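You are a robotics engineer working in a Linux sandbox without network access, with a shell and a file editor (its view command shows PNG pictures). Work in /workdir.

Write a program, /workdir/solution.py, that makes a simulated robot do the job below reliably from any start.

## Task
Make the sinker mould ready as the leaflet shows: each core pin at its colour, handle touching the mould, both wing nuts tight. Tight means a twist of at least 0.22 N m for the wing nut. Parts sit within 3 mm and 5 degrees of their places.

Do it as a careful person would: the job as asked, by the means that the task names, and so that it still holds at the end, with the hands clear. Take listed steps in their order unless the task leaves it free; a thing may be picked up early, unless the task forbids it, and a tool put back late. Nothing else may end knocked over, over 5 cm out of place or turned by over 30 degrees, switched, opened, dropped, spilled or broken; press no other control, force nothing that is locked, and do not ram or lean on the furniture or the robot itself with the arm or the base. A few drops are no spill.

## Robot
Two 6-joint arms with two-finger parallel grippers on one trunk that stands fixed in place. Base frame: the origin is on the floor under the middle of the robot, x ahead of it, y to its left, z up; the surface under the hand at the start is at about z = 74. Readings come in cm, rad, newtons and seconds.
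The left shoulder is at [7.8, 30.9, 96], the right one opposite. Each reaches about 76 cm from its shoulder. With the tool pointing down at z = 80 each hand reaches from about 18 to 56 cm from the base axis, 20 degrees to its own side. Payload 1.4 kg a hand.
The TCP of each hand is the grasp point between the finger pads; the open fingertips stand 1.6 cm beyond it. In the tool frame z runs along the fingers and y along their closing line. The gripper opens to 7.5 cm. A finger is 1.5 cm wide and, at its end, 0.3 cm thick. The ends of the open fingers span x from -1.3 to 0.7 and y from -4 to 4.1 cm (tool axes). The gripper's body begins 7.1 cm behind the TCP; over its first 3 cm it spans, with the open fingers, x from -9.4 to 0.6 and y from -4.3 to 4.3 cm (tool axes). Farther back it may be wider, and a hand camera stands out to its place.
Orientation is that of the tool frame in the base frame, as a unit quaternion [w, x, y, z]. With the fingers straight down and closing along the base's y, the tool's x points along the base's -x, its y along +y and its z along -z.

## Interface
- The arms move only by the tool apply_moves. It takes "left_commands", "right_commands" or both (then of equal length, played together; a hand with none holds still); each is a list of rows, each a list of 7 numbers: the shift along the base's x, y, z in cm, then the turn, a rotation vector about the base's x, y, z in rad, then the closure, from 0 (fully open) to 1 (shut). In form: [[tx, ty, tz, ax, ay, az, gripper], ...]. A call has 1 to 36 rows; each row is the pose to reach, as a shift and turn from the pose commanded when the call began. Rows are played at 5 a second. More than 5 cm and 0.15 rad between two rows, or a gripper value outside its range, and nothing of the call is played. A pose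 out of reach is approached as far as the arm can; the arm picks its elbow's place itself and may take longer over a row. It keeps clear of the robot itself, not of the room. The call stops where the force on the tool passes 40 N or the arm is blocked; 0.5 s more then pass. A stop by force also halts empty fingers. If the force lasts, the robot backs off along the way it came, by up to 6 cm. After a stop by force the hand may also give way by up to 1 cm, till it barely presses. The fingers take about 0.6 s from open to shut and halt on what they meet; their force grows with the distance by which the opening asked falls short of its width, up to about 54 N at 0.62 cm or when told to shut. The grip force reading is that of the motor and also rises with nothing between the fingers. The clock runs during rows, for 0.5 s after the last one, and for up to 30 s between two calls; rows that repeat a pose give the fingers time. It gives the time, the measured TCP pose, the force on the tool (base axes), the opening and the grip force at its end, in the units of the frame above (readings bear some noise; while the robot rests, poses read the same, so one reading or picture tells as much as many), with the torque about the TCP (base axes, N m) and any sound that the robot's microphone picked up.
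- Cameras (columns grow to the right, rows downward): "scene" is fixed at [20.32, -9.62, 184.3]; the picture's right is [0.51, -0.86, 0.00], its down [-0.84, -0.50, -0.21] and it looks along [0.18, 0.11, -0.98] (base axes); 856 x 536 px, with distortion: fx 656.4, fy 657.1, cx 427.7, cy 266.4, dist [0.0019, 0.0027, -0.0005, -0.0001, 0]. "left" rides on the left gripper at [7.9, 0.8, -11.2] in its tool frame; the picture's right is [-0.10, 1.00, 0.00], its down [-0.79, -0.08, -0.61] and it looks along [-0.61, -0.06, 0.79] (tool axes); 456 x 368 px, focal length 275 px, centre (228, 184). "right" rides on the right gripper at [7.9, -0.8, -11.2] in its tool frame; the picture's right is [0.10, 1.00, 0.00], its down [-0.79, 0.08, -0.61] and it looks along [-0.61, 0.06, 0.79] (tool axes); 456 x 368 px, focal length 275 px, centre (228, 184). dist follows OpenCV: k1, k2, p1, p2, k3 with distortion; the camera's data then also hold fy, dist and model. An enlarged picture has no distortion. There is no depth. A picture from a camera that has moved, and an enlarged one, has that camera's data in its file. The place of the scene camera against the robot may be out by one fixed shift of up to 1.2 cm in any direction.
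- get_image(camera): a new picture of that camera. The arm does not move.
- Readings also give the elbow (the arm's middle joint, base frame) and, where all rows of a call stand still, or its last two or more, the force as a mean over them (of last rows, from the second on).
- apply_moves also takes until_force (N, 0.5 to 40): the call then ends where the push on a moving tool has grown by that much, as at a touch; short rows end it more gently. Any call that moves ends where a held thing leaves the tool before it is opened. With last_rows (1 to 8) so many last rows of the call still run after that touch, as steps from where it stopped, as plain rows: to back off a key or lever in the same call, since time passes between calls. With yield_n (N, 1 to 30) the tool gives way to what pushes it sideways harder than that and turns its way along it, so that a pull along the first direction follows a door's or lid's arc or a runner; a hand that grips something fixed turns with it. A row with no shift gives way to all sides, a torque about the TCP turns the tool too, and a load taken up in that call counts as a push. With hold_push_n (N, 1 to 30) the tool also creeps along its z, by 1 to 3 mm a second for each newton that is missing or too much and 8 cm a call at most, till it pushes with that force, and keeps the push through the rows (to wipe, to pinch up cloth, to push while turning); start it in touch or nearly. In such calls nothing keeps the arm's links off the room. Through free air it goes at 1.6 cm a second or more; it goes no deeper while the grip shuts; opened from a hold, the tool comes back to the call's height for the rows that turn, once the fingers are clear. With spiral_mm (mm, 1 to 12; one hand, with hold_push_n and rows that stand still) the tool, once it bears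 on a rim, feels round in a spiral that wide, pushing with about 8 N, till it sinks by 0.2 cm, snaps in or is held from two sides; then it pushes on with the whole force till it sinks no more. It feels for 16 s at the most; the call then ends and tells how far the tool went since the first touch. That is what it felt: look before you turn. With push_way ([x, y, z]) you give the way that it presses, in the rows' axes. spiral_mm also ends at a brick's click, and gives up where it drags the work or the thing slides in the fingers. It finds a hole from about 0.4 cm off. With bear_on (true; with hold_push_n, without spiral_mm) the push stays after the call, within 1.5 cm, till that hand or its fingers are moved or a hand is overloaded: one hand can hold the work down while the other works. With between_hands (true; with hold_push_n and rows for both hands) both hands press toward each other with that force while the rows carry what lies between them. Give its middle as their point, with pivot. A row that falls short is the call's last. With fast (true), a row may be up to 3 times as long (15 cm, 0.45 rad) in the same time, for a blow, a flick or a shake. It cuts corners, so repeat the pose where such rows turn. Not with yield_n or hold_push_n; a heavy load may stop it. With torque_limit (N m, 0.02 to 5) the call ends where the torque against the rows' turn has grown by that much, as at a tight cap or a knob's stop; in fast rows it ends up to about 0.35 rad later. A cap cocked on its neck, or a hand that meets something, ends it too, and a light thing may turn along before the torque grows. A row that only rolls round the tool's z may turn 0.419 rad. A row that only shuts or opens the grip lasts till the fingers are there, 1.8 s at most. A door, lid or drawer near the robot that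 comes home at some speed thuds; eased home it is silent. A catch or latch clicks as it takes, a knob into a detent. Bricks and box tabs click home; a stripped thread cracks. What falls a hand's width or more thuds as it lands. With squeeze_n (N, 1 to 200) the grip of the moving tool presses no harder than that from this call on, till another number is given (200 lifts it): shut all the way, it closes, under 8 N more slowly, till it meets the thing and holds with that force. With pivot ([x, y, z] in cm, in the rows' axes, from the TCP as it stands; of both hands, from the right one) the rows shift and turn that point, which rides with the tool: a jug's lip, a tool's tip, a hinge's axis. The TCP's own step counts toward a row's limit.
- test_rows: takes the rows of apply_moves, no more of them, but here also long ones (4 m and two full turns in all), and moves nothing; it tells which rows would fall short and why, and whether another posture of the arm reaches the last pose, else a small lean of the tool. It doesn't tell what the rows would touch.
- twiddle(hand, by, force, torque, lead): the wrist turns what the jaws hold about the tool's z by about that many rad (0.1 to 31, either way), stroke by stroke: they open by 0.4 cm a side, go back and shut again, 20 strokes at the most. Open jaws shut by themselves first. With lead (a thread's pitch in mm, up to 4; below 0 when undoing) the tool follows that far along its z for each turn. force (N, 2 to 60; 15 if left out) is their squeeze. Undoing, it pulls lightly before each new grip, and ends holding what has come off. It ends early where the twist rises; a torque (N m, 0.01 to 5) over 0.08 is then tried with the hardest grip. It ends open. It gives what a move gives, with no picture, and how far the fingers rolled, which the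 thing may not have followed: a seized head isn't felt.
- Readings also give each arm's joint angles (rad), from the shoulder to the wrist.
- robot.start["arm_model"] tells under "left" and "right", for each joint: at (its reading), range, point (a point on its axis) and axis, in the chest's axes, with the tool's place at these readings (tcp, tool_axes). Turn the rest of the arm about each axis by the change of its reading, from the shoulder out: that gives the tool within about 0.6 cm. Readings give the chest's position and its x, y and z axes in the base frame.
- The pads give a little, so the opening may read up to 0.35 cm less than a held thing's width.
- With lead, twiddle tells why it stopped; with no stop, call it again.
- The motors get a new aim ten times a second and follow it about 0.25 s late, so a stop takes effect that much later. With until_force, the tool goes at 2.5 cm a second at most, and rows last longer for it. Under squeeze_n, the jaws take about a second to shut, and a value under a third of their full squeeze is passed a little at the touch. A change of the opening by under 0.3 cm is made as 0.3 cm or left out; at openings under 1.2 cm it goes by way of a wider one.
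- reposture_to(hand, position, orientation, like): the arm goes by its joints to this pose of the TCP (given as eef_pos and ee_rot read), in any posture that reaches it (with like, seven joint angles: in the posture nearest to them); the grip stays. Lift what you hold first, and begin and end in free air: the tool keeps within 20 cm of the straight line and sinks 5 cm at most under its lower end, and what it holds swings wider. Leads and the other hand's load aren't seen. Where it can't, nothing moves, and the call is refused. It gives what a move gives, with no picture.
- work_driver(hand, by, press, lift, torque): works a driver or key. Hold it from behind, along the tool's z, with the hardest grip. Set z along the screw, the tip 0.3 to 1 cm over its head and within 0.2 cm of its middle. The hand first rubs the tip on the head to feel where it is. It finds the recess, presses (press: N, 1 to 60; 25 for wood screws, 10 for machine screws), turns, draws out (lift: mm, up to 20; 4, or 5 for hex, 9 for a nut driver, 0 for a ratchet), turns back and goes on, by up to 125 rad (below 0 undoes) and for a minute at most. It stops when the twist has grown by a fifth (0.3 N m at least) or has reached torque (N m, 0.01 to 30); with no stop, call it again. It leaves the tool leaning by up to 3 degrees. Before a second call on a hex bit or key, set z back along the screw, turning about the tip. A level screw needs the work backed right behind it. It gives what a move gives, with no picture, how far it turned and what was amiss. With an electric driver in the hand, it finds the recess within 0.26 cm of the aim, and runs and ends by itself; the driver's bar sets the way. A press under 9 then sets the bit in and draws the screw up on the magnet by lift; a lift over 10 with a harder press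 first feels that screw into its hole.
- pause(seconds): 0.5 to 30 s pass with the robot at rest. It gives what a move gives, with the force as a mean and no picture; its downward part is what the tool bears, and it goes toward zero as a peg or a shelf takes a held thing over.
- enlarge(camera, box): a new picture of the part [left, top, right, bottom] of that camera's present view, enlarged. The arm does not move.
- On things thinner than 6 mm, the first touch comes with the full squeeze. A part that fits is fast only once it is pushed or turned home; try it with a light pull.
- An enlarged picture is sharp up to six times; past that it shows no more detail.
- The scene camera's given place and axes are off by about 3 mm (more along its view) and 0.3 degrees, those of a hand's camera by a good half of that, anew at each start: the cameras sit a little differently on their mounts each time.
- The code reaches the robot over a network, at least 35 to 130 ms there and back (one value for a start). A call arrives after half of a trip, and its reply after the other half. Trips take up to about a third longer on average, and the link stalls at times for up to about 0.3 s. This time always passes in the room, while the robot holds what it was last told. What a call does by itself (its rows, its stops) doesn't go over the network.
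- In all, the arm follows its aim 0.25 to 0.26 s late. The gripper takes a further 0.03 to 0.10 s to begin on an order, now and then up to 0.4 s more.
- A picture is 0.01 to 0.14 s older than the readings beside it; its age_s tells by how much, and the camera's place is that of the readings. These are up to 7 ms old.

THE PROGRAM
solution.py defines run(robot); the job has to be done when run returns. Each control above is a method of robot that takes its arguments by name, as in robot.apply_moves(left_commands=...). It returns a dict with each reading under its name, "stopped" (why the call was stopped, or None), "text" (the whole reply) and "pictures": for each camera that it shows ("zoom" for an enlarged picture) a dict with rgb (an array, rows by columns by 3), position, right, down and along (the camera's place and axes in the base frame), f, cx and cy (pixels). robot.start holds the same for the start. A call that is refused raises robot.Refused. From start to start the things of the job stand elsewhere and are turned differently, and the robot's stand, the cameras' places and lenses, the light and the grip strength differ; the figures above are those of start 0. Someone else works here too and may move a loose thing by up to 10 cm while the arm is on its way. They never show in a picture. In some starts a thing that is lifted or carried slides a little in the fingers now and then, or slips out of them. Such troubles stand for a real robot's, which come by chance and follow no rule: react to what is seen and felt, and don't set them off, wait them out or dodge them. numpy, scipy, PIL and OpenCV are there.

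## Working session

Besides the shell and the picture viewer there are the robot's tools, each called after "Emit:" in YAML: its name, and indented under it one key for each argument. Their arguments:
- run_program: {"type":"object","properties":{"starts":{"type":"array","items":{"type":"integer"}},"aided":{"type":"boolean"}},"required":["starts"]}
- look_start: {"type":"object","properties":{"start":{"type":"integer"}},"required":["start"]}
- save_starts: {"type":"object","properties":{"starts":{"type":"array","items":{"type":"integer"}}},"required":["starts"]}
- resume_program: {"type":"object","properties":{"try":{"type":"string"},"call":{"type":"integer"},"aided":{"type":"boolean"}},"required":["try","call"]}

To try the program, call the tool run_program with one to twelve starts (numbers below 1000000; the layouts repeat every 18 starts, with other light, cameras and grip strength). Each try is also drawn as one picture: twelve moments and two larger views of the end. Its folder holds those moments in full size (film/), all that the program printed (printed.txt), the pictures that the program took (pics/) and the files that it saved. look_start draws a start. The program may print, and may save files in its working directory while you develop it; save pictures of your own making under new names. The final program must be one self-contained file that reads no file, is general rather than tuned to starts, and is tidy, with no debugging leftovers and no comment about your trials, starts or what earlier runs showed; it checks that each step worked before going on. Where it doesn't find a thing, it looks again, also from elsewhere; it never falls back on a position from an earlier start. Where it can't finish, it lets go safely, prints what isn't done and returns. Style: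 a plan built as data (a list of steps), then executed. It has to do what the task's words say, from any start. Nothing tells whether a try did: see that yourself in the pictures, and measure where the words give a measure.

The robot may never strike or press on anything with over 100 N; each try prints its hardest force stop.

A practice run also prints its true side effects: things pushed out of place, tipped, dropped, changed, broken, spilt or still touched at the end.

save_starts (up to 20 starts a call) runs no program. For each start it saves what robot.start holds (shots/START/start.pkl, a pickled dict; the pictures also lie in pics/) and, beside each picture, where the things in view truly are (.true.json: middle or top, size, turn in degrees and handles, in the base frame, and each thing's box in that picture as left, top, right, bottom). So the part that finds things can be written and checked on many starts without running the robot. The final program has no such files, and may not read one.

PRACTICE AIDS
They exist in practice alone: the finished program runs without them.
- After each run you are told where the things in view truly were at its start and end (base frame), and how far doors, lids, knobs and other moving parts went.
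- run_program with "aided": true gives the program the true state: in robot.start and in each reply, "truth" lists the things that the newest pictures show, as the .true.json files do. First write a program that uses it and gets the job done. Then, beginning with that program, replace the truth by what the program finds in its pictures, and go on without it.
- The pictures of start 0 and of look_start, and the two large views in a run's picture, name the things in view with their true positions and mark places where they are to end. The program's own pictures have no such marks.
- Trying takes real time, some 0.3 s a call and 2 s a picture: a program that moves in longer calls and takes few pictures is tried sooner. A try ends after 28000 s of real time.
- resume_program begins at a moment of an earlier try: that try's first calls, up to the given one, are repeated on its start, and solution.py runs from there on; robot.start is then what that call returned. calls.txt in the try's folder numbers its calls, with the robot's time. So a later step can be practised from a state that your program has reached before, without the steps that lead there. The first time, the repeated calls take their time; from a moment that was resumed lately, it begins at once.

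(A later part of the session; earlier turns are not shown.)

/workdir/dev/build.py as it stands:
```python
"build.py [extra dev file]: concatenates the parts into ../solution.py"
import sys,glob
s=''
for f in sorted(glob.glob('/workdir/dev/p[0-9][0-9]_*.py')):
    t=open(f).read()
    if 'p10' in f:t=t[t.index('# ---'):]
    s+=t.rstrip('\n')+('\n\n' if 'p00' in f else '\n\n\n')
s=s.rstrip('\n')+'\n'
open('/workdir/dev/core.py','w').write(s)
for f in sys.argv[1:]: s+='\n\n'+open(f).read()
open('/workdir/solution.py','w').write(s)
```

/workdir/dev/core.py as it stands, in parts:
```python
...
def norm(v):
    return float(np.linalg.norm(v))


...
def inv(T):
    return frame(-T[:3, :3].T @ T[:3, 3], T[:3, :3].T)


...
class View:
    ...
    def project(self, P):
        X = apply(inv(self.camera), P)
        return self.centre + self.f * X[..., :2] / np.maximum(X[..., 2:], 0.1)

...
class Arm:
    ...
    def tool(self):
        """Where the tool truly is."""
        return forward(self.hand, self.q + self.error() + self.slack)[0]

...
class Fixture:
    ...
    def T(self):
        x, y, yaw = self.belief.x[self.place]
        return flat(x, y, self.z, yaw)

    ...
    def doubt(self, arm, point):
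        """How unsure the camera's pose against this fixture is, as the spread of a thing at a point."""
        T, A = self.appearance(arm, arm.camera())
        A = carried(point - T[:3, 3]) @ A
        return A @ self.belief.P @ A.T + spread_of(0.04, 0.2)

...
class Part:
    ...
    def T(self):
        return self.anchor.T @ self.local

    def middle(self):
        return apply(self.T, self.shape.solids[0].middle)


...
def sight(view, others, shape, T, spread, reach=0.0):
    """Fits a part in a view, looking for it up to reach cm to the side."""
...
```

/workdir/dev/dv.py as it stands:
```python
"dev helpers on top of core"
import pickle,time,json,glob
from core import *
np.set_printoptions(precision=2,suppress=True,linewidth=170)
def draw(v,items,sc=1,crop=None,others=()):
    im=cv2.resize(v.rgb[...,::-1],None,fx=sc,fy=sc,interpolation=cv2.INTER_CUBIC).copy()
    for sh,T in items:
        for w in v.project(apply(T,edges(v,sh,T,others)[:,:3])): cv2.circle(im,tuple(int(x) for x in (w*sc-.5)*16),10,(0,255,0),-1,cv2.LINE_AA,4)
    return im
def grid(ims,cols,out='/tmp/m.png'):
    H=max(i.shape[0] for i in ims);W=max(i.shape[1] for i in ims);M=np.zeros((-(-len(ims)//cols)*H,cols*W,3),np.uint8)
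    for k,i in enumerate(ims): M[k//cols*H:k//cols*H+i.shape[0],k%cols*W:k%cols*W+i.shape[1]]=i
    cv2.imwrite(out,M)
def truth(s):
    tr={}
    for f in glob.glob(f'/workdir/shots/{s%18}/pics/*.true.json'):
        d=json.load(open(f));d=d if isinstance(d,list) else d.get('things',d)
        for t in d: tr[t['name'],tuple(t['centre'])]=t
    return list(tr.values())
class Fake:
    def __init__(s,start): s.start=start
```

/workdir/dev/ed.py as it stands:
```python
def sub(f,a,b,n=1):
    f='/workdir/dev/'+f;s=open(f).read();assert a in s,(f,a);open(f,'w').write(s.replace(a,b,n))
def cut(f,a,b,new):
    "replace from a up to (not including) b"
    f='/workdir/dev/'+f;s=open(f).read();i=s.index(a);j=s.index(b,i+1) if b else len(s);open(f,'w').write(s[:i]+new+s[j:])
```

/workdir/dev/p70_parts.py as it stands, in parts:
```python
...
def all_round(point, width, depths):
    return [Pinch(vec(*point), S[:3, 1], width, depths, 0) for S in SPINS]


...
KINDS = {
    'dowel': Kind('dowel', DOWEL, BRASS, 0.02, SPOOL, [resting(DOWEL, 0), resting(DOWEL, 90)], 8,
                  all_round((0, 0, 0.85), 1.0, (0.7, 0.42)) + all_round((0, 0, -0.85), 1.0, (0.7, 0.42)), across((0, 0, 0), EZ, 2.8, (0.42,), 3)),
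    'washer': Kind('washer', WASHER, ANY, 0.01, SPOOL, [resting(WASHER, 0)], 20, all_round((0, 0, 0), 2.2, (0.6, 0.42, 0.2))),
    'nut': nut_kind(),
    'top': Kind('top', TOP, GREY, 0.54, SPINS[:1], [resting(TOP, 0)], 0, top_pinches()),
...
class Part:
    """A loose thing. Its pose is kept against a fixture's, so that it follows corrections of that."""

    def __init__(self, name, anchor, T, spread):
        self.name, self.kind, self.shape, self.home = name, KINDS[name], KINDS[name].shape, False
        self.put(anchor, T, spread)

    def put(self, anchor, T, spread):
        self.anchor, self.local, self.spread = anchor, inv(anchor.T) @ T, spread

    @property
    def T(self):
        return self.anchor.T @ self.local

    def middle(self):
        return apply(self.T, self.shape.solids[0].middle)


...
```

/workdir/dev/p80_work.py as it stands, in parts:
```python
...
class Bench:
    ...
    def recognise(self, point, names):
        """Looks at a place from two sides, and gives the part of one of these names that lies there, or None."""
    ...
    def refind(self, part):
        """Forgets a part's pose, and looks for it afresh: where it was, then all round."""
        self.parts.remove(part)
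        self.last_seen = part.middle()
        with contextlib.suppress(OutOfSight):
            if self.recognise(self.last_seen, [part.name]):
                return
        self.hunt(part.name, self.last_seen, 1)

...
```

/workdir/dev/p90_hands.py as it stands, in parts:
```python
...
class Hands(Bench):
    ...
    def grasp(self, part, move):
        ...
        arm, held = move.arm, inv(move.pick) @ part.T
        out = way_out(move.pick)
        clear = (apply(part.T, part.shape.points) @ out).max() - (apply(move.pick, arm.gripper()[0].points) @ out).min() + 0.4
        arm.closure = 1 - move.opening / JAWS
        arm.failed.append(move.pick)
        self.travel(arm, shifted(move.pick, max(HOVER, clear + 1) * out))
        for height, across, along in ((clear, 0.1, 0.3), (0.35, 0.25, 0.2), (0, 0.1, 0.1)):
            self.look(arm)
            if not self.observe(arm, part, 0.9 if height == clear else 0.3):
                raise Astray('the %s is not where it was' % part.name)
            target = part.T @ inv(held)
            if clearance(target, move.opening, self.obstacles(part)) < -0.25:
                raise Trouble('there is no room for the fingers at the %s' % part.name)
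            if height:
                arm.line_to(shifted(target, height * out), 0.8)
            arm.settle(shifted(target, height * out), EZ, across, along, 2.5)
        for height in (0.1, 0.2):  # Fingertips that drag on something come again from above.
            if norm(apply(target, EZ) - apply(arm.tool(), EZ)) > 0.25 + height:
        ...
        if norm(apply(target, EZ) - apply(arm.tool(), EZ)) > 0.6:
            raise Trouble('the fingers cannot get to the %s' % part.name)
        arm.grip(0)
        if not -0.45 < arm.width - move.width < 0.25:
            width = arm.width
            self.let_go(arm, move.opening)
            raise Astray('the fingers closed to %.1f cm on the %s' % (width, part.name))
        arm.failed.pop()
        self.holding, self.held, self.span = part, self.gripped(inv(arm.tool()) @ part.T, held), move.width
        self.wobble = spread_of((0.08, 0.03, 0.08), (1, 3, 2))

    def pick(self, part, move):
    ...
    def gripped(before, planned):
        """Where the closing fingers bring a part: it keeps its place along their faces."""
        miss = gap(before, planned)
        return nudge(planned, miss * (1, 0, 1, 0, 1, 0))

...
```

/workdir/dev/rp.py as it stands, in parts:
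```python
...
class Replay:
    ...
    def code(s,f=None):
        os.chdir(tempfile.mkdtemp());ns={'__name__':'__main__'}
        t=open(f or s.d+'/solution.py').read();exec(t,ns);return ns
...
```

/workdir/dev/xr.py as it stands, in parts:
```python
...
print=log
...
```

View /tmp/m.png

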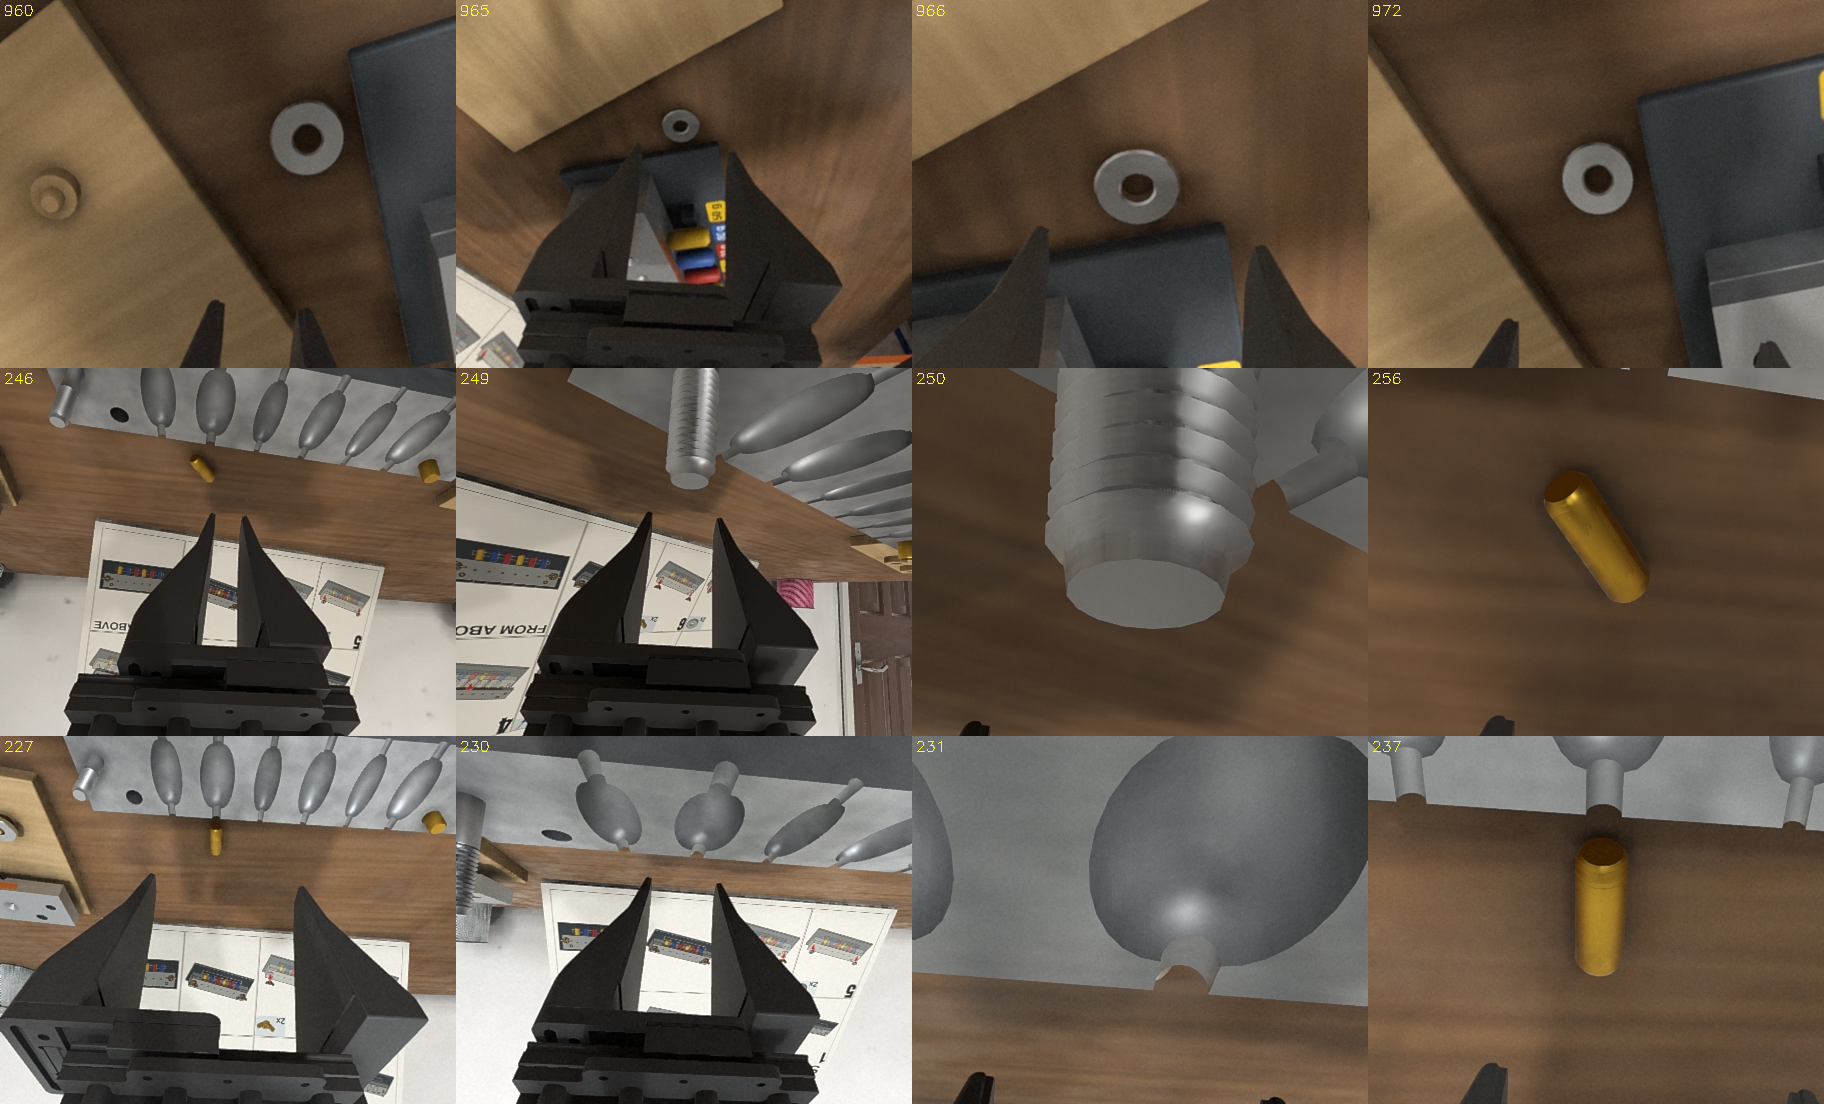

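```bash
cd /workdir/dev; grep -n -i -A6 "^WASHER\b\|^WASHER =" p40_shapes.py; cat > t41.py <<'E'
"observe at a replayed moment: overlay"
import sys,re,rp,builtins,numpy as np,cv2
from dv import grid
ims=[]
def one(run,a,b):
    R=rp.Replay(run);ns=R.code();B=ns['Bench'];obs=B.observe;sight=ns['_sight'];sp=ns['spread_of']
    def observe(s,arm,part,reach=0.7):
        V=[];cu=s.close_up
        s.close_up=lambda *x:(V.append(cu(*x)),V[-1])[1]
        T0,S0=part.T,part.spread+part.anchor.doubt(arm,part.middle())
        ok=obs(s,arm,part,reach);del s.close_up
        view,others=V[0]
        seen=sight(view,others,part.shape,T0,S0,reach)
        im=view.rgb[...,::-1].copy()
        for T,c in((T0,(0,0,255)),(seen.T,(0,255,0))):
            E=ns['edges'](view,part.shape,T,others)
            for u in view.project(ns['apply'](T,E[:,:3])):cv2.circle(im,tuple(int(x) for x in u),1,c,-1)
        ims.append(im)
        builtins.print(run,R.i,ok,seen.quality,seen.count,ns['outlined'](view,part.shape,seen.T,others),T0[:3,3],seen.T[:3,3],np.sqrt(np.diag(S0)))
        return ok
    B.observe=observe
    R.go(ns,a,b)
for x in sys.argv[1:]:
    run,a,b=x.split(',');one(run,int(a),int(b))
grid(ims,3)
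E
./r t41.py 057_start155,960,967 057_start162,928,936 2>&1 | tail
```

```text
152:WASHER = Shape([turned([(-0.2, 1.04), (-0.14, 1.1), (0.14, 1.1), (0.2, 1.04)])],
153-               [row for s in (-1, 1) for r, z, n in ((0.44, 0.2, 28), (1.07, 0.17, 64)) for row in ring(s * z * EZ, r, n=n, normal=s * EZ)])
057_start155 966 False 0.45652173913043476 42 0.5217391304347826 [ 42.47 -20.2   74.24] [ 42.53 -20.17  74.22] [0.05 0.07 0.12 0.02 0.02 0.21]
replay ends at 967 get_image
057_start162 934 False 0.14285714285714285 6 0.16666666666666666 [ 44.17 -19.87  75.55] [ 44.38 -19.88  75.01] [0.15 0.05 0.34 0.07 0.04 0.15]
replay ends at 936 enlarge
```

View /tmp/m.png

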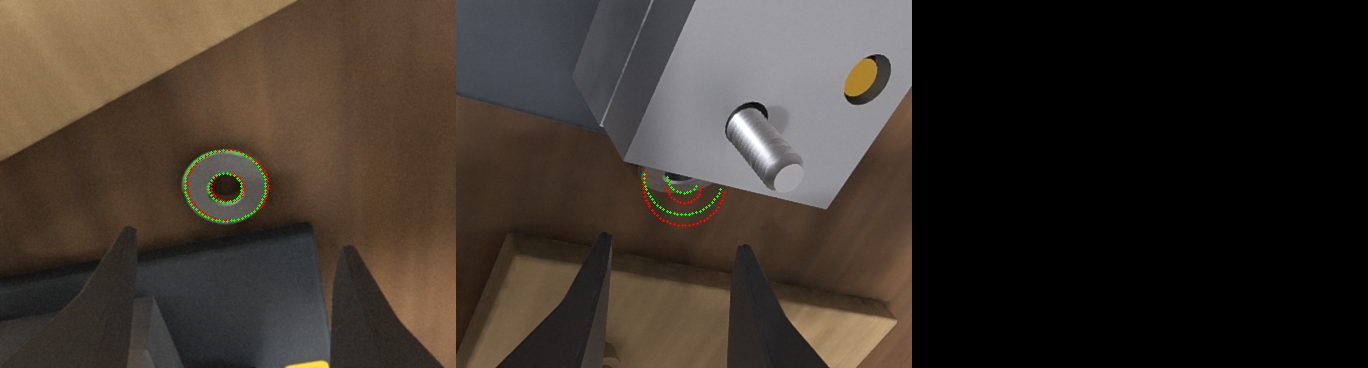

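```bash
cd /workdir/dev; cat > e.py <<'E'
from ed import *
sub('p70_parts.py',"all_round((0, 0, 0), 2.2, (0.6, 0.42, 0.2))","all_round((0, 0, 0), 2.2, (0.6, 0.42, 0.2, 0.08))")
sub('p70_parts.py','''    """A loose thing. Its pose is kept against a fixture's, so that it follows corrections of that."""

    def __init__(self, name, anchor, T, spread):
        self.name, self.kind, self.shape, self.home = name, KINDS[name], KINDS[name].shape, False
''','''    """A loose thing. Its pose is kept against a fixture's, so that it follows corrections of that.

    It is confirmed once a search has shown it to lie where it was thought to; a poor view of it then raises no doubt."""

    def __init__(self, name, anchor, T, spread):
        self.name, self.kind, self.shape = name, KINDS[name], KINDS[name].shape
        self.home = self.confirmed = False
''')
sub('p80_work.py','''            if self.recognise(self.last_seen, [part.name]):
                return
''','''            found = self.recognise(self.last_seen, [part.name])
            if found:
                found.confirmed = norm(found.middle() - self.last_seen) < 0.5
                return
''')
sub('p90_hands.py',"            if not self.observe(arm, part, 0.9 if height == clear else 0.3):\n","            if not self.observe(arm, part, 0.9 if height == clear else 0.3) and not part.confirmed:\n")
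sub('p90_hands.py',"        self.holding, self.held, self.span = part, self.gripped(inv(arm.tool()) @ part.T, held), move.width\n","        self.holding, self.held, self.span = part, self.gripped(inv(arm.tool()) @ part.T, held), move.width\n        part.confirmed = False\n")
E
python e.py; cat xr.py | head -80; cat common.py
```

```text
exec(open('/workdir/dev/common.py').read())
print=log
def trace(cls,name,after=lambda s,r,*a:'',before=None):
    f=getattr(cls,name)
    def g(s,*a,**k):
        if before:log('>',name,before(s,*a))
        t=time.process_time()
        try:r=f(s,*a,**k)
        except Trouble as e:log('X',name,repr(e));raise
        log('<',name,after(s,r,*a),'cpu %.0f'%(time.process_time()-t) if time.process_time()-t>3 else '');return r
    setattr(cls,name,g)
def key(p):return p.name.split()[0]
def held(s,arm):return f"{where(s,arm)} {[t for t in tru(key(s.holding)) if norm(vec(*t[0])-s.placed(arm)[:3,3])<3.5]}" if s.holding else ''
def pose(p):return p and f'{p.name} {p.middle().round(1)} tilt {deg(tilt_of(p.T)):.0f} yaw {deg(yaw_of(p.T)):.0f}'
trace(Job,'plan_route',lambda s,r,*a:f'{pose(r[0])} {mv(r[1].move)} goal lean {deg(tilt_of(r[1].move.goal@inv(r[0].T)@r[1].move.pick@FLIP)):.0f} stop {None if r[1].stop is None else r[1].stop[:3,3]}')
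trace(Job,'pick',lambda s,r,p,m:f'w {m.arm.width} held {s.held[:3,3]} vs plan {gap(s.held,inv(m.pick)@STATE["pT"])}',lambda s,p,m:STATE.update(pT=p.T) or '')
trace(Job,'align',lambda s,r,arm,*a:held(s,arm))
trace(Job,'touched',lambda s,r,arm,pt,sunk:f'sunk {sunk:.2f} '+held(s,arm))
trace(Job,'engage',lambda s,r,arm,*a:held(s,arm))
trace(Job,'sink',lambda s,r,arm,*a:held(s,arm))
trace(Job,'set_down',lambda s,r,*a:[pose(p) for p in s.parts if not p.home and p.middle()[0]<45 and p.middle()[2]<75.6 and abs(p.middle()[1])<28])
trace(Job,'press',lambda s,r,*a:tru('top'))
trace(Job,'miss',lambda s,r,arm,p:f'{p.name} {None if r is None else "GONE" if r is GONE else str(r[:3])+str(np.degrees(r[3:]).round(1))} {[t for t in tru(key(p)) if norm(vec(*t[0])-p.local[:3,3])<2.2]}')
trace(Job,'take_hold',lambda s,r,w,n,e:f'{w.arm.hand} {deg(r):.0f} deg lean {deg(tilt_of(w.arm.tool()@FLIP)):.0f} w {w.arm.width} z {n.local[2,3]:.2f} yaw {deg(yaw_of(n.local))%180:.0f} {[t for t in tru("nut") if t[0][0]*n.local[0,3]>0]}')
trace(Job,'turn_nut',lambda s,r,a,*x:f'{r} T {a.torque} {tru("nut") if r else ""}')
trace(Job,'take_stock',lambda s,r:f'{r}\n   '+'\n   '.join(pose(p) for p in s.parts if 'pin' not in p.name))
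trace(Job,'drag',lambda s,r,arm,f,pt,way,play:f'{arm.hand} {f.name} {pt} {way} play {play:.1f} lean {deg(tilt_of(arm.tool()@FLIP)):.0f} -> {f.T[:2,3]} {deg(yaw_of(f.T)):.0f} F {arm.force}')
trace(Job,'find_leaflet',lambda s,r:f'{apply(inv(s.mould.T),s.leaflet[:3,3])} {deg(yaw_of(inv(s.mould.T)@s.leaflet)):.0f}')
trace(Job,'check_fixtures',lambda s,r,F:f'{F[0].T[:2,3]} {deg(yaw_of(F[0].T)):.1f} {[(t["centre"],t["yaw"]) for t in STATE["truth"] if F[0].name in t["name"] and "top" not in t["name"]]}')
for n in('comes_up','recover','put_aside','mend','locate','move_aside','refind'):
    if hasattr(Job,n):trace(Job,n,lambda s,r,*a:r)
END=[1e9];_unc=Job.clear_mould
def uncover(s,step):
    if not s.holding:save(s,'before '+step.title)
    if STATE['calls']>END[0]:raise RuntimeError('enough')
    return _unc(s,step)
Job.clear_mould=uncover
_run,_Job,_stock=run,Job,Job.take_stock
def take_stock(s):
    if not getattr(s,'colours',None):s.colours=_stock(s)
    return s.colours
Job.take_stock=take_stock
def run(robot):
    global Job
    hook(robot)
    if robot.start['time_s']>0:
        C=open('/workdir/dev/resume.txt').read().split()
        def fit_(c):
            R=[r[2] for r in pickle.load(open('/workdir/runs/'+c.split('/')[0]+'/rec.pkl','rb'))[:int(c.split('/ck')[1].split('.')[0])] if 'time_s' in r[2]][-1]
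            return sum(norm(vec(*R[h+'_eef_pos'])-robot.start[h+'_eef_pos']) for h in SIDE)
        c=min(C,key=fit_);B=load(robot,_Job,'/workdir/runs/'+c.split(':')[0]);END[0]=STATE['calls']+int((c+':9999').split(':')[1])
        class M(type):
            def __call__(c,r):return B
        Job=M('Job',(_Job,),{})
    try:_run(robot)
    except Exception:builtins.print(traceback.format_exc()[-300:]);log(traceback.format_exc())
    finish();LOG.flush()
    L=open('log.txt').read().split('\n');builtins.print('\n'.join([l[:150] for l in L if '] X ' in l][:0]+[l[:150] for l in L[-2:]]))
trace(Job,'regrip',lambda s,r,p,*a:f'{p.name} {r} {tru(key(p))}')
_settle=Arm.settle
def settle(s,T,point=(0,0,0),*a,**k):
    r=_settle(s,T,point,*a,**k)
    if r==8:log('UNSETTLED',sys._getframe(1).f_code.co_name,apply(T,point)-apply(s.tool(),point),a[:2])
    return r
import sys
Arm.settle=settle
import pickle,time,traceback
np.set_printoptions(precision=2,suppress=True,linewidth=170)
exec(open('/workdir/dev/dbg.py').read())
def stock(B,right=True):
    for a in B.arms.values(): a.resync();B.park(a)
    for h,F in(('right',(B.mould,B.clamp_board)),('left',(B.pin_board,))):
        a=B.arms[h];P=B.survey(a,SURVEY)
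        for f in F:
            ok=B.locate(f,a,P);log(f.name,ok,f.T[:2,3],round(deg(yaw_of(f.T)),1));B.calibrate(a,f)
        if h=='right': B.labels=B.read_labels();B.stock_clamps()
        else: B.calibrate(a,B.mould);B.stock_pins()
    B.hunt('dowel',2,B.pin_board.T[:3,3]);B.hunt('nut',2,B.clamp_board.T[:3,3])
    for p in B.parts:log(p.name,p.middle().round(1),round(deg(tilt_of(p.T))),round(deg(yaw_of(p.T))))
class Pk(pickle.Pickler):
    def persistent_id(s,o):
        if o is STATE.get('robot'):return 'robot'
        return CONST.get(id(o))
def consts():
    c={'MOULD':MOULD,'PB':PIN_BOARD,'CB':CLAMP_BOARD}
    for k,v in KINDS.items():c['k'+k]=v;c['s'+k]=v.shape
    return c
CONST={id(v):k for k,v in consts().items()}
def save(B,tag=''):
    STATE['robot']=B.robot;V=[(a,a.__dict__.pop('wide',0),a.__dict__.pop('views',0),a.__dict__.pop('reply')) for a in B.arms.values()]
    Pk(open(f"ck{STATE['calls']}.pkl",'wb')).dump((B.__dict__|{'arms':{h:a.__dict__ for h,a in B.arms.items()}},B.active and B.active.hand) if 0 else plain(B));log('CHECKPOINT',tag)
    for a,w,v,r in V:a.wide,a.views,a.reply=w,v,r
def plain(B):
    fx=list(B.fixtures)
    return dict(x=B.belief.x,P=B.belief.P,arms={h:{k:v for k,v in a.__dict__.items() if k not in('robot','belief')} for h,a in B.arms.items()},
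      parts=[dict(p.__dict__,anchor=fx.index(p.anchor)) for p in B.parts],active=B.active and B.active.hand,holding=B.holding and B.parts.index(B.holding),
      rest={k:v for k,v in B.__dict__.items() if k not in('robot','belief','arms','mould','pin_board','clamp_board','fixtures','parts','active','holding','done','plan')},calls=STATE['calls'],done={t:B.parts.index(p) if p in B.parts else -1 for t,p in getattr(B,'done',{}).items()})
def load(robot,cls,f):
    class U(pickle.Unpickler):
        def persistent_load(s,k):return consts()[k]
    d=U(open(f,'rb')).load();st=robot.start;robot.start=pickle.load(open('/workdir/shots/0/start.pkl','rb'));B=cls(robot);robot.start=st
    B.belief.x,B.belief.P=d['x'],d['P'];STATE['calls']=d['calls']
    for h,a in B.arms.items():a.__dict__.update(d['arms'][h]);a.failed=getattr(a,'failed',[])
    for f in B.fixtures:f.found=True
    for q in d['parts']:
        p=Part.__new__(Part);p.__dict__.update(q);p.anchor=B.fixtures[q['anchor']];B.parts.append(p)
    B.active=B.arms.get(d['active']);B.holding=None if d['holding'] is None else B.parts[d['holding']];B.__dict__.update(d['rest']);B.done={t:B.parts[i] if i>=0 else B.mould for t,i in d.get('done',{}).items()}
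    if 'origin' in B.__dict__:
        B.origins={f.name:f.T for f in B.fixtures}|{'mould':B.origin};B.leaflet=B.origin@frame((0,17,-3))
    if any(p.name=='top' and norm(gap(p.T,B.clamp_board.T@TOP_REST)[:3])>2 for p in B.parts):B.top_is_off()
    B.mould.closed=any(p.name=='top' for p in B.done.values())
    return B
def tru(name,B=None,near=None):
    "true centre in the true mould frame"
    if not STATE['truth0']:return ''
    tr=STATE['truth'];m=([t for t in tr if t['name']=='sinker mould'] or [STATE['mould']])[0];M=flat(*m['centre'][:2],77,rad(m['yaw']))@frame((0,2.1,0))
    return [(apply(inv(M),t['centre']).round(2).tolist(),t['tilt'],round(t['yaw']-m['yaw'])) for t in tr if name in t['name'] and norm(apply(inv(M),t['centre']))<16]
def mv(m): return m and f'{m.arm.hand} cost {m.cost:.1f} lean {deg(tilt_of(m.pick@FLIP)):.0f} w {m.width:.1f} open {m.opening:.1f} rel {m.release:.1f} goal lean {deg(tilt_of(m.goal@inv(inv(m.pick)@m.part)@FLIP)) if 0 else 0}'
def where(B,a): 
    T=inv(B.mould.T)@a.tool()@B.held;return f'{T[:3,3]} z-axis {T[:3,2]} F {a.force}'
```

```bash
cd /workdir/dev; sed -i "s/p=Part.__new__(Part);p.__dict__.update(q)/p=Part.__new__(Part);p.confirmed=False;p.__dict__.update(q)/" common.py; python build.py xr.py; cat > resume.txt <<'E'
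057_start155/ck960.pkl:45
057_start158/ck863.pkl:30
057_start166/ck1222.pkl:110
057_start156/ck1008.pkl:30
057_start160/ck247.pkl:45
057_start165/ck228.pkl:45
057_start162/ck928.pkl:110
E
for c in $(cut -d: -f1 resume.txt); do ls /workdir/runs/$c; done
```

```text
/workdir/runs/057_start155/ck960.pkl
/workdir/runs/057_start158/ck863.pkl
/workdir/runs/057_start166/ck1222.pkl
/workdir/runs/057_start156/ck1008.pkl
/workdir/runs/057_start160/ck247.pkl
/workdir/runs/057_start165/ck228.pkl
/workdir/runs/057_start162/ck928.pkl
```

Emit:
resume_program:
  try: "057_start160"
  call: 247
  aided: true

```text
start 160: the program ran to its end; ended at 432 s after 58 calls; force stops 0; side effects: none; picture: runs/058_start160/film.png
truly, at the start (base frame, cm): sinker mould middle [44.6, 1.4, 77.1], turned -93.0 degrees; blue core pin middle [46.7, 33.2, 76.8], turned -97.0 degrees; red core pin middle [47.1, 36.8, 76.8], turned -97.0 degrees; yellow core pin middle [47.5, 40.4, 76.8], turned -97.0 degrees; red core pin middle [45.4, 22.5, 76.8], turned -97.0 degrees; blue core pin middle [46.2, 29.6, 76.8], turned -97.0 degrees; yellow core pin middle [45.8, 26.1, 76.8], turned -97.0 degrees; brass dowel middle [55.4, 34.4, 76.6], turned 83.0 degrees; brass dowel middle [57.0, -2.6, 75.4], turned 12.0 degrees; mould top middle [55.1, -34.9, 76.9], turned -109.0 degrees; thick washer middle [49.9, -22.5, 76.1], turned 71.0 degrees; thick washer middle [48.2, -27.2, 76.1], turned 71.0 degrees; wing nut middle [40.6, -29.1, 74.8], turned -104.0 degrees; wing nut middle [38.5, -37.2, 74.8], turned 87.0 degrees; pin board middle [47.7, 31.3, 75.5], turned -97.0 degrees; clamp board middle [50.9, -33.4, 75.2], turned -109.0 degrees
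truly, at the end (base frame, cm): sinker mould middle [44.6, 1.4, 77.1], turned -93.0 degrees; blue core pin middle [46.7, 33.2, 76.8], turned -97.0 degrees; red core pin middle [47.1, 36.8, 76.8], turned -97.0 degrees; yellow core pin middle [47.5, 40.4, 76.8], turned -97.0 degrees; red core pin middle [45.4, 22.5, 76.8], turned -97.0 degrees; blue core pin middle [46.2, 29.6, 76.8], turned -97.0 degrees; yellow core pin middle [45.8, 26.1, 76.8], turned -97.0 degrees; brass dowel middle [48.8, 11.0, 76.8], turned 122.0 degrees; brass dowel middle [47.8, -8.6, 76.8], turned -103.0 degrees; mould top middle [55.1, -34.9, 76.9], turned -109.0 degrees; thick washer middle [49.9, -22.5, 76.1], turned 71.0 degrees; thick washer middle [48.2, -27.2, 76.1], turned 71.0 degrees; wing nut middle [40.6, -29.1, 74.8], turned -104.0 degrees; wing nut middle [38.5, -37.2, 74.8], turned 87.0 degrees; clamp board middle [50.9, -33.4, 75.2], turned -109.0 degrees; leaflet middle [79.4, 2.6, 87.3], turned -100.0 degrees
~~~~~~~~~~~~^^^^^^
  File "solution.py", line 2571, in carry_out
    self.clear_mould(step)
    ~~~~~~~~~~~~~~~~^^^^^^
  File "solution.py", line 2662, in uncover
    if STATE['calls']>END[0]:raise RuntimeError('enough')
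                             ^^^^^^^^^^^^^^^^^^^^^^^^^^^^
RuntimeError: enough

calls 305 real 148 s cpu 24
```

Emit:
resume_program:
  try: "057_start165"
  call: 228
  aided: true

```text
start 165: the program ran to its end; ended at 500 s after 139 calls; force stops 0; side effects: none; picture: runs/059_start165/film.png
truly, at the start (base frame, cm): sinker mould middle [44.0, -5.6, 77.1], turned -92.0 degrees; blue core pin middle [47.9, 30.2, 76.8], turned -95.0 degrees; red core pin middle [48.3, 33.8, 76.8], turned -95.0 degrees; yellow core pin middle [48.6, 37.4, 76.8], turned -95.0 degrees; red core pin middle [46.9, 19.5, 76.8], turned -95.0 degrees; blue core pin middle [47.6, 26.6, 76.8], turned -95.0 degrees; yellow core pin middle [47.3, 23.0, 76.8], turned -95.0 degrees; brass dowel middle [56.6, 31.6, 76.6], turned 85.0 degrees; brass dowel middle [60.7, 5.6, 75.4], turned 153.0 degrees; mould top middle [58.2, -38.5, 76.9], turned -99.0 degrees; thick washer middle [50.9, -27.2, 76.1], turned 81.0 degrees; thick washer middle [50.1, -32.1, 76.1], turned 81.0 degrees; wing nut middle [36.3, -36.3, 75.0], turned -153.0 degrees; wing nut middle [45.7, -51.4, 75.3], turned 81.0 degrees; pin board middle [49.1, 28.3, 75.5], turned -95.0 degrees; clamp board middle [53.7, -37.8, 75.2], turned -99.0 degrees
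truly, at the end (base frame, cm): sinker mould middle [44.0, -5.6, 77.1], turned -92.0 degrees; blue core pin middle [47.9, 30.2, 76.8], turned -95.0 degrees; red core pin middle [48.3, 33.8, 76.8], turned -95.0 degrees; yellow core pin middle [48.6, 37.4, 76.8], turned -95.0 degrees; red core pin middle [46.9, 19.5, 76.8], turned -95.0 degrees; blue core pin middle [47.6, 26.6, 76.8], turned -95.0 degrees; yellow core pin middle [47.3, 23.0, 76.8], turned -95.0 degrees; brass dowel middle [48.1, 4.0, 76.8], turned 79.0 degrees; brass dowel middle [47.3, -15.6, 76.8], turned -103.0 degrees; mould top middle [58.2, -38.5, 76.9], turned -99.0 degrees; thick washer middle [50.9, -27.2, 76.1], turned 81.0 degrees; thick washer middle [50.1, -32.1, 76.1], turned 81.0 degrees; wing nut middle [45.7, -51.4, 75.3], turned 81.0 degrees; clamp board middle [53.7, -37.8, 75.2], turned -99.0 degrees; leaflet middle [78.0, -5.7, 87.3], turned -95.0 degrees; pin board middle [49.1, 28.3, 75.5], turned -95.0 degrees
~~~~~~~~~~~~^^^^^^
  File "solution.py", line 2571, in carry_out
    self.clear_mould(step)
    ~~~~~~~~~~~~~~~~^^^^^^
  File "solution.py", line 2662, in uncover
    if STATE['calls']>END[0]:raise RuntimeError('enough')
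                             ^^^^^^^^^^^^^^^^^^^^^^^^^^^^
RuntimeError: enough

calls 367 real 178 s cpu 26
```

Emit:
resume_program:
  try: "057_start158"
  call: 863
  aided: true

```text
start 158: the program ran to its end; ended at 1150 s after 64 calls; force stops 0; side effects: none; picture: runs/060_start158/film.png
truly, at the start (base frame, cm): sinker mould middle [48.4, -4.5, 77.1], turned -85.0 degrees; blue core pin middle [46.8, 25.4, 76.8], turned -89.0 degrees; red core pin middle [46.7, 29.0, 76.8], turned -89.0 degrees; yellow core pin middle [46.7, 32.6, 76.8], turned -89.0 degrees; red core pin middle [47.0, 14.6, 76.8], turned -89.0 degrees; blue core pin middle [46.9, 21.8, 76.8], turned -89.0 degrees; yellow core pin middle [47.0, 18.2, 76.8], turned -89.0 degrees; brass dowel middle [55.3, 27.7, 76.6], turned 91.0 degrees; brass dowel middle [37.2, 3.1, 75.4], turned 25.0 degrees; mould top middle [55.9, -36.2, 76.9], turned -89.0 degrees; thick washer middle [46.7, -26.3, 76.1], turned 91.0 degrees; thick washer middle [46.8, -31.3, 76.1], turned 91.0 degrees; wing nut middle [45.3, -35.9, 76.2], turned 48.0 degrees; wing nut middle [49.8, -50.7, 75.0], turned -167.0 degrees; clamp board middle [51.4, -36.2, 75.2], turned -89.0 degrees; pin board middle [48.2, 23.6, 75.5], turned -89.0 degrees
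truly, at the end (base frame, cm): sinker mould middle [45.6, -4.6, 77.1], turned -84.0 degrees; blue core pin middle [46.8, -9.0, 77.0], turned -84.0 degrees; red core pin middle [46.0, -0.1, 77.0], turned -84.0 degrees; yellow core pin middle [47.1, -12.0, 77.0], turned -84.0 degrees; red core pin middle [46.5, -6.0, 77.0], turned 96.0 degrees; blue core pin middle [45.7, 2.9, 77.0], turned -84.0 degrees; yellow core pin middle [46.3, -3.0, 77.0], turned -84.0 degrees; brass dowel middle [48.3, 5.5, 76.8], turned 84.0 degrees; brass dowel middle [50.3, -14.0, 76.8], turned 84.0 degrees; mould top middle [47.7, -4.4, 77.7], turned -84.0 degrees; thick washer middle [45.9, 6.9, 78.6], turned 126.0 degrees; thick washer middle [48.2, -15.8, 78.6], turned -134.0 degrees; wing nut middle [45.3, -35.9, 76.2], turned 48.0 degrees; wing nut middle [49.8, -50.7, 75.0], turned -167.0 degrees; clamp board middle [51.4, -36.2, 75.2], turned -89.0 degrees; leaflet middle [77.6, -8.8, 87.3], turned -99.0 degrees
~~~~~~~~~~~~^^^^^^
  File "solution.py", line 2571, in carry_out
    self.clear_mould(step)
    ~~~~~~~~~~~~~~~~^^^^^^
  File "solution.py", line 2662, in uncover
    if STATE['calls']>END[0]:raise RuntimeError('enough')
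                             ^^^^^^^^^^^^^^^^^^^^^^^^^^^^
RuntimeError: enough

calls 927 real 423 s cpu 15
```

Emit:
resume_program:
  try: "057_start155"
  call: 960
  aided: true

```text
start 155: the program ran to its end; ended at 1222 s after 86 calls; force stops 1, the hardest at 40 N; side effects: none; picture: runs/061_start155/film.png
truly, at the start (base frame, cm): sinker mould middle [50.6, -4.8, 77.1], turned -85.0 degrees; blue core pin middle [51.8, 26.6, 76.8], turned -86.0 degrees; red core pin middle [51.5, 30.2, 76.8], turned -86.0 degrees; yellow core pin middle [51.3, 33.8, 76.8], turned -86.0 degrees; red core pin middle [52.6, 15.8, 76.8], turned -86.0 degrees; blue core pin middle [52.1, 23.0, 76.8], turned -86.0 degrees; yellow core pin middle [52.3, 19.4, 76.8], turned -86.0 degrees; brass dowel middle [60.1, 29.4, 76.6], turned 94.0 degrees; brass dowel middle [38.6, 21.6, 75.4], turned -25.0 degrees; mould top middle [52.7, -35.7, 76.9], turned -71.0 degrees; thick washer middle [40.9, -29.1, 76.1], turned 109.0 degrees; thick washer middle [42.5, -33.8, 76.1], turned 109.0 degrees; wing nut middle [38.9, -42.8, 75.0], turned 29.0 degrees; wing nut middle [45.4, -48.0, 76.2], turned -47.0 degrees; clamp board middle [48.4, -37.1, 75.2], turned -71.0 degrees; pin board middle [53.2, 24.9, 75.5], turned -86.0 degrees
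truly, at the end (base frame, cm): sinker mould middle [44.0, -5.4, 77.1], turned -86.0 degrees; blue core pin middle [45.1, -9.9, 77.0], turned -86.0 degrees; red core pin middle [44.9, -6.9, 77.0], turned -86.0 degrees; yellow core pin middle [45.3, -12.9, 77.0], turned -86.0 degrees; red core pin middle [44.6, -0.9, 77.0], turned -87.0 degrees; blue core pin middle [44.4, 2.1, 77.0], turned -86.0 degrees; yellow core pin middle [44.8, -3.9, 77.0], turned -86.0 degrees; brass dowel middle [48.3, -15.0, 76.8], turned 48.0 degrees; brass dowel middle [47.1, 4.6, 76.8], turned -75.0 degrees; mould top middle [46.2, -5.4, 77.7], turned -86.0 degrees; thick washer middle [46.2, -16.7, 78.6], turned 7.0 degrees; thick washer middle [44.8, 6.1, 78.6], turned 153.0 degrees; wing nut middle [38.9, -42.8, 75.0], turned 29.0 degrees; wing nut middle [45.4, -48.0, 76.2], turned -47.0 degrees; clamp board middle [48.4, -37.1, 75.2], turned -71.0 degrees; leaflet middle [77.0, -8.0, 87.3], turned -87.0 degrees
~~~~~~~~~~~~^^^^^^
  File "solution.py", line 2571, in carry_out
    self.clear_mould(step)
    ~~~~~~~~~~~~~~~~^^^^^^
  File "solution.py", line 2662, in uncover
    if STATE['calls']>END[0]:raise RuntimeError('enough')
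                             ^^^^^^^^^^^^^^^^^^^^^^^^^^^^
RuntimeError: enough

calls 1046 real 445 s cpu 18
```

Emit:
resume_program:
  try: "057_start166"
  call: 1222
  aided: true

```text
start 166: the program ran to its end; ended at 1704 s after 144 calls; force stops 0; side effects: none; picture: runs/062_start166/film.png
truly, at the start (base frame, cm): sinker mould middle [44.4, -5.5, 77.1], turned -99.0 degrees; blue core pin middle [46.9, 25.6, 76.8], turned -87.0 degrees; red core pin middle [46.7, 29.2, 76.8], turned -87.0 degrees; yellow core pin middle [46.5, 32.8, 76.8], turned -87.0 degrees; red core pin middle [47.5, 14.8, 76.8], turned -87.0 degrees; blue core pin middle [47.1, 22.0, 76.8], turned -87.0 degrees; yellow core pin middle [47.3, 18.4, 76.8], turned -87.0 degrees; brass dowel middle [55.3, 28.3, 76.6], turned 93.0 degrees; brass dowel middle [40.8, 12.1, 76.6], turned -24.0 degrees; mould top middle [57.9, -39.8, 76.9], turned -93.0 degrees; thick washer middle [49.5, -29.2, 76.1], turned 87.0 degrees; thick washer middle [49.2, -34.2, 76.1], turned 87.0 degrees; wing nut middle [39.5, -38.7, 75.0], turned 76.0 degrees; wing nut middle [50.1, -49.3, 76.2], turned 41.0 degrees; pin board middle [48.3, 23.9, 75.5], turned -87.0 degrees; clamp board middle [53.4, -39.5, 75.2], turned -93.0 degrees
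truly, at the end (base frame, cm): sinker mould middle [44.4, -5.5, 77.1], turned -99.0 degrees; blue core pin middle [44.5, -10.0, 77.0], turned -99.0 degrees; red core pin middle [45.1, -7.0, 77.0], turned -99.0 degrees; yellow core pin middle [44.1, -13.0, 77.0], turned -99.0 degrees; red core pin middle [45.8, -1.1, 77.0], turned -99.0 degrees; blue core pin middle [46.4, 1.9, 77.0], turned -99.0 degrees; yellow core pin middle [45.5, -4.1, 77.0], turned -99.0 degrees; brass dowel middle [46.6, -15.7, 76.8], turned 115.0 degrees; brass dowel middle [49.6, 3.7, 76.8], turned 3.0 degrees; mould top middle [46.6, -5.8, 77.7], turned -99.0 degrees; thick washer middle [33.2, -0.4, 74.2], turned 107.0 degrees; thick washer middle [47.5, 5.6, 78.6], turned 126.0 degrees; wing nut middle [39.5, -38.7, 75.0], turned 76.0 degrees; wing nut middle [50.1, -49.3, 76.2], turned 41.0 degrees; leaflet middle [77.1, -5.5, 87.3], turned -96.0 degrees; pin board middle [48.3, 23.9, 75.5], turned -87.0 degrees
~~~~~~~~~~~~^^^^^^
  File "solution.py", line 2571, in carry_out
    self.clear_mould(step)
    ~~~~~~~~~~~~~~~~^^^^^^
  File "solution.py", line 2662, in uncover
    if STATE['calls']>END[0]:raise RuntimeError('enough')
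                             ^^^^^^^^^^^^^^^^^^^^^^^^^^^^
RuntimeError: enough

calls 1366 real 711 s cpu 165
```

```bash
cd /workdir/dev; for r in 058 059 060 061 062; do ./S $r | grep -v UNSETT | cut -c1-200; done
```

```text
== 058_start160 305 calls 148s
  247:rd (rec1) 
  256 right dowel in its hole: the dowel is not where it was
   260:rd 
   305:mw 
  305 Traceback (most recent call last):
  if STATE['calls']>END[0]:raise RuntimeError('enough') 
  RuntimeError: enough
== 059_start165 367 calls 178s
  228:rd (rec1) 
  237 right dowel in its hole: the dowel is not where it was
   241:rd 
   (set_d1) 367:mw 
  367 Traceback (most recent call last):
  if STATE['calls']>END[0]:raise RuntimeError('enough') 
  RuntimeError: enough
== 060_start158 927 calls 423s
  863:rw (rec1) 
  879 right washer on its stud: the washer is not where it was
   883:rw 927:ln 
  927 Traceback (most recent call last):
  if STATE['calls']>END[0]:raise RuntimeError('enough') 
  RuntimeError: enough
== 061_start155 1046 calls 445s
  960:rw (rec1) 
  972 right washer on its stud: the washer is not where it was
   976:rw 
  988 apply_moves stopped in row 3 (right hand): the force on the tool passed its limit at 40 N (the readings ar
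  988 right washer on its stud: stopped in row 3 (right hand): the force on the tool passed its limit at 40 N (the readings are from after the sto
   (check1) 1002:rw 1046:ln 
  1046 Traceback (most recent call last):
  if STATE['calls']>END[0]:raise RuntimeError('enough') 
  RuntimeError: enough
== 062_start166 1366 calls 711s
  1222:lw (rec1) 
  1248 left washer on its stud: the fingers closed to 0.0 cm on the washer
   1252:lw (rec1) 
  1274 left washer on its stud: the fingers closed to 0.0 cm on the washer
   (check1) 1286:lw (set_d1) 1366:rw 
  1366 Traceback (most recent call last):
  if STATE['calls']>END[0]:raise RuntimeError('enough') 
  RuntimeError: enough
```

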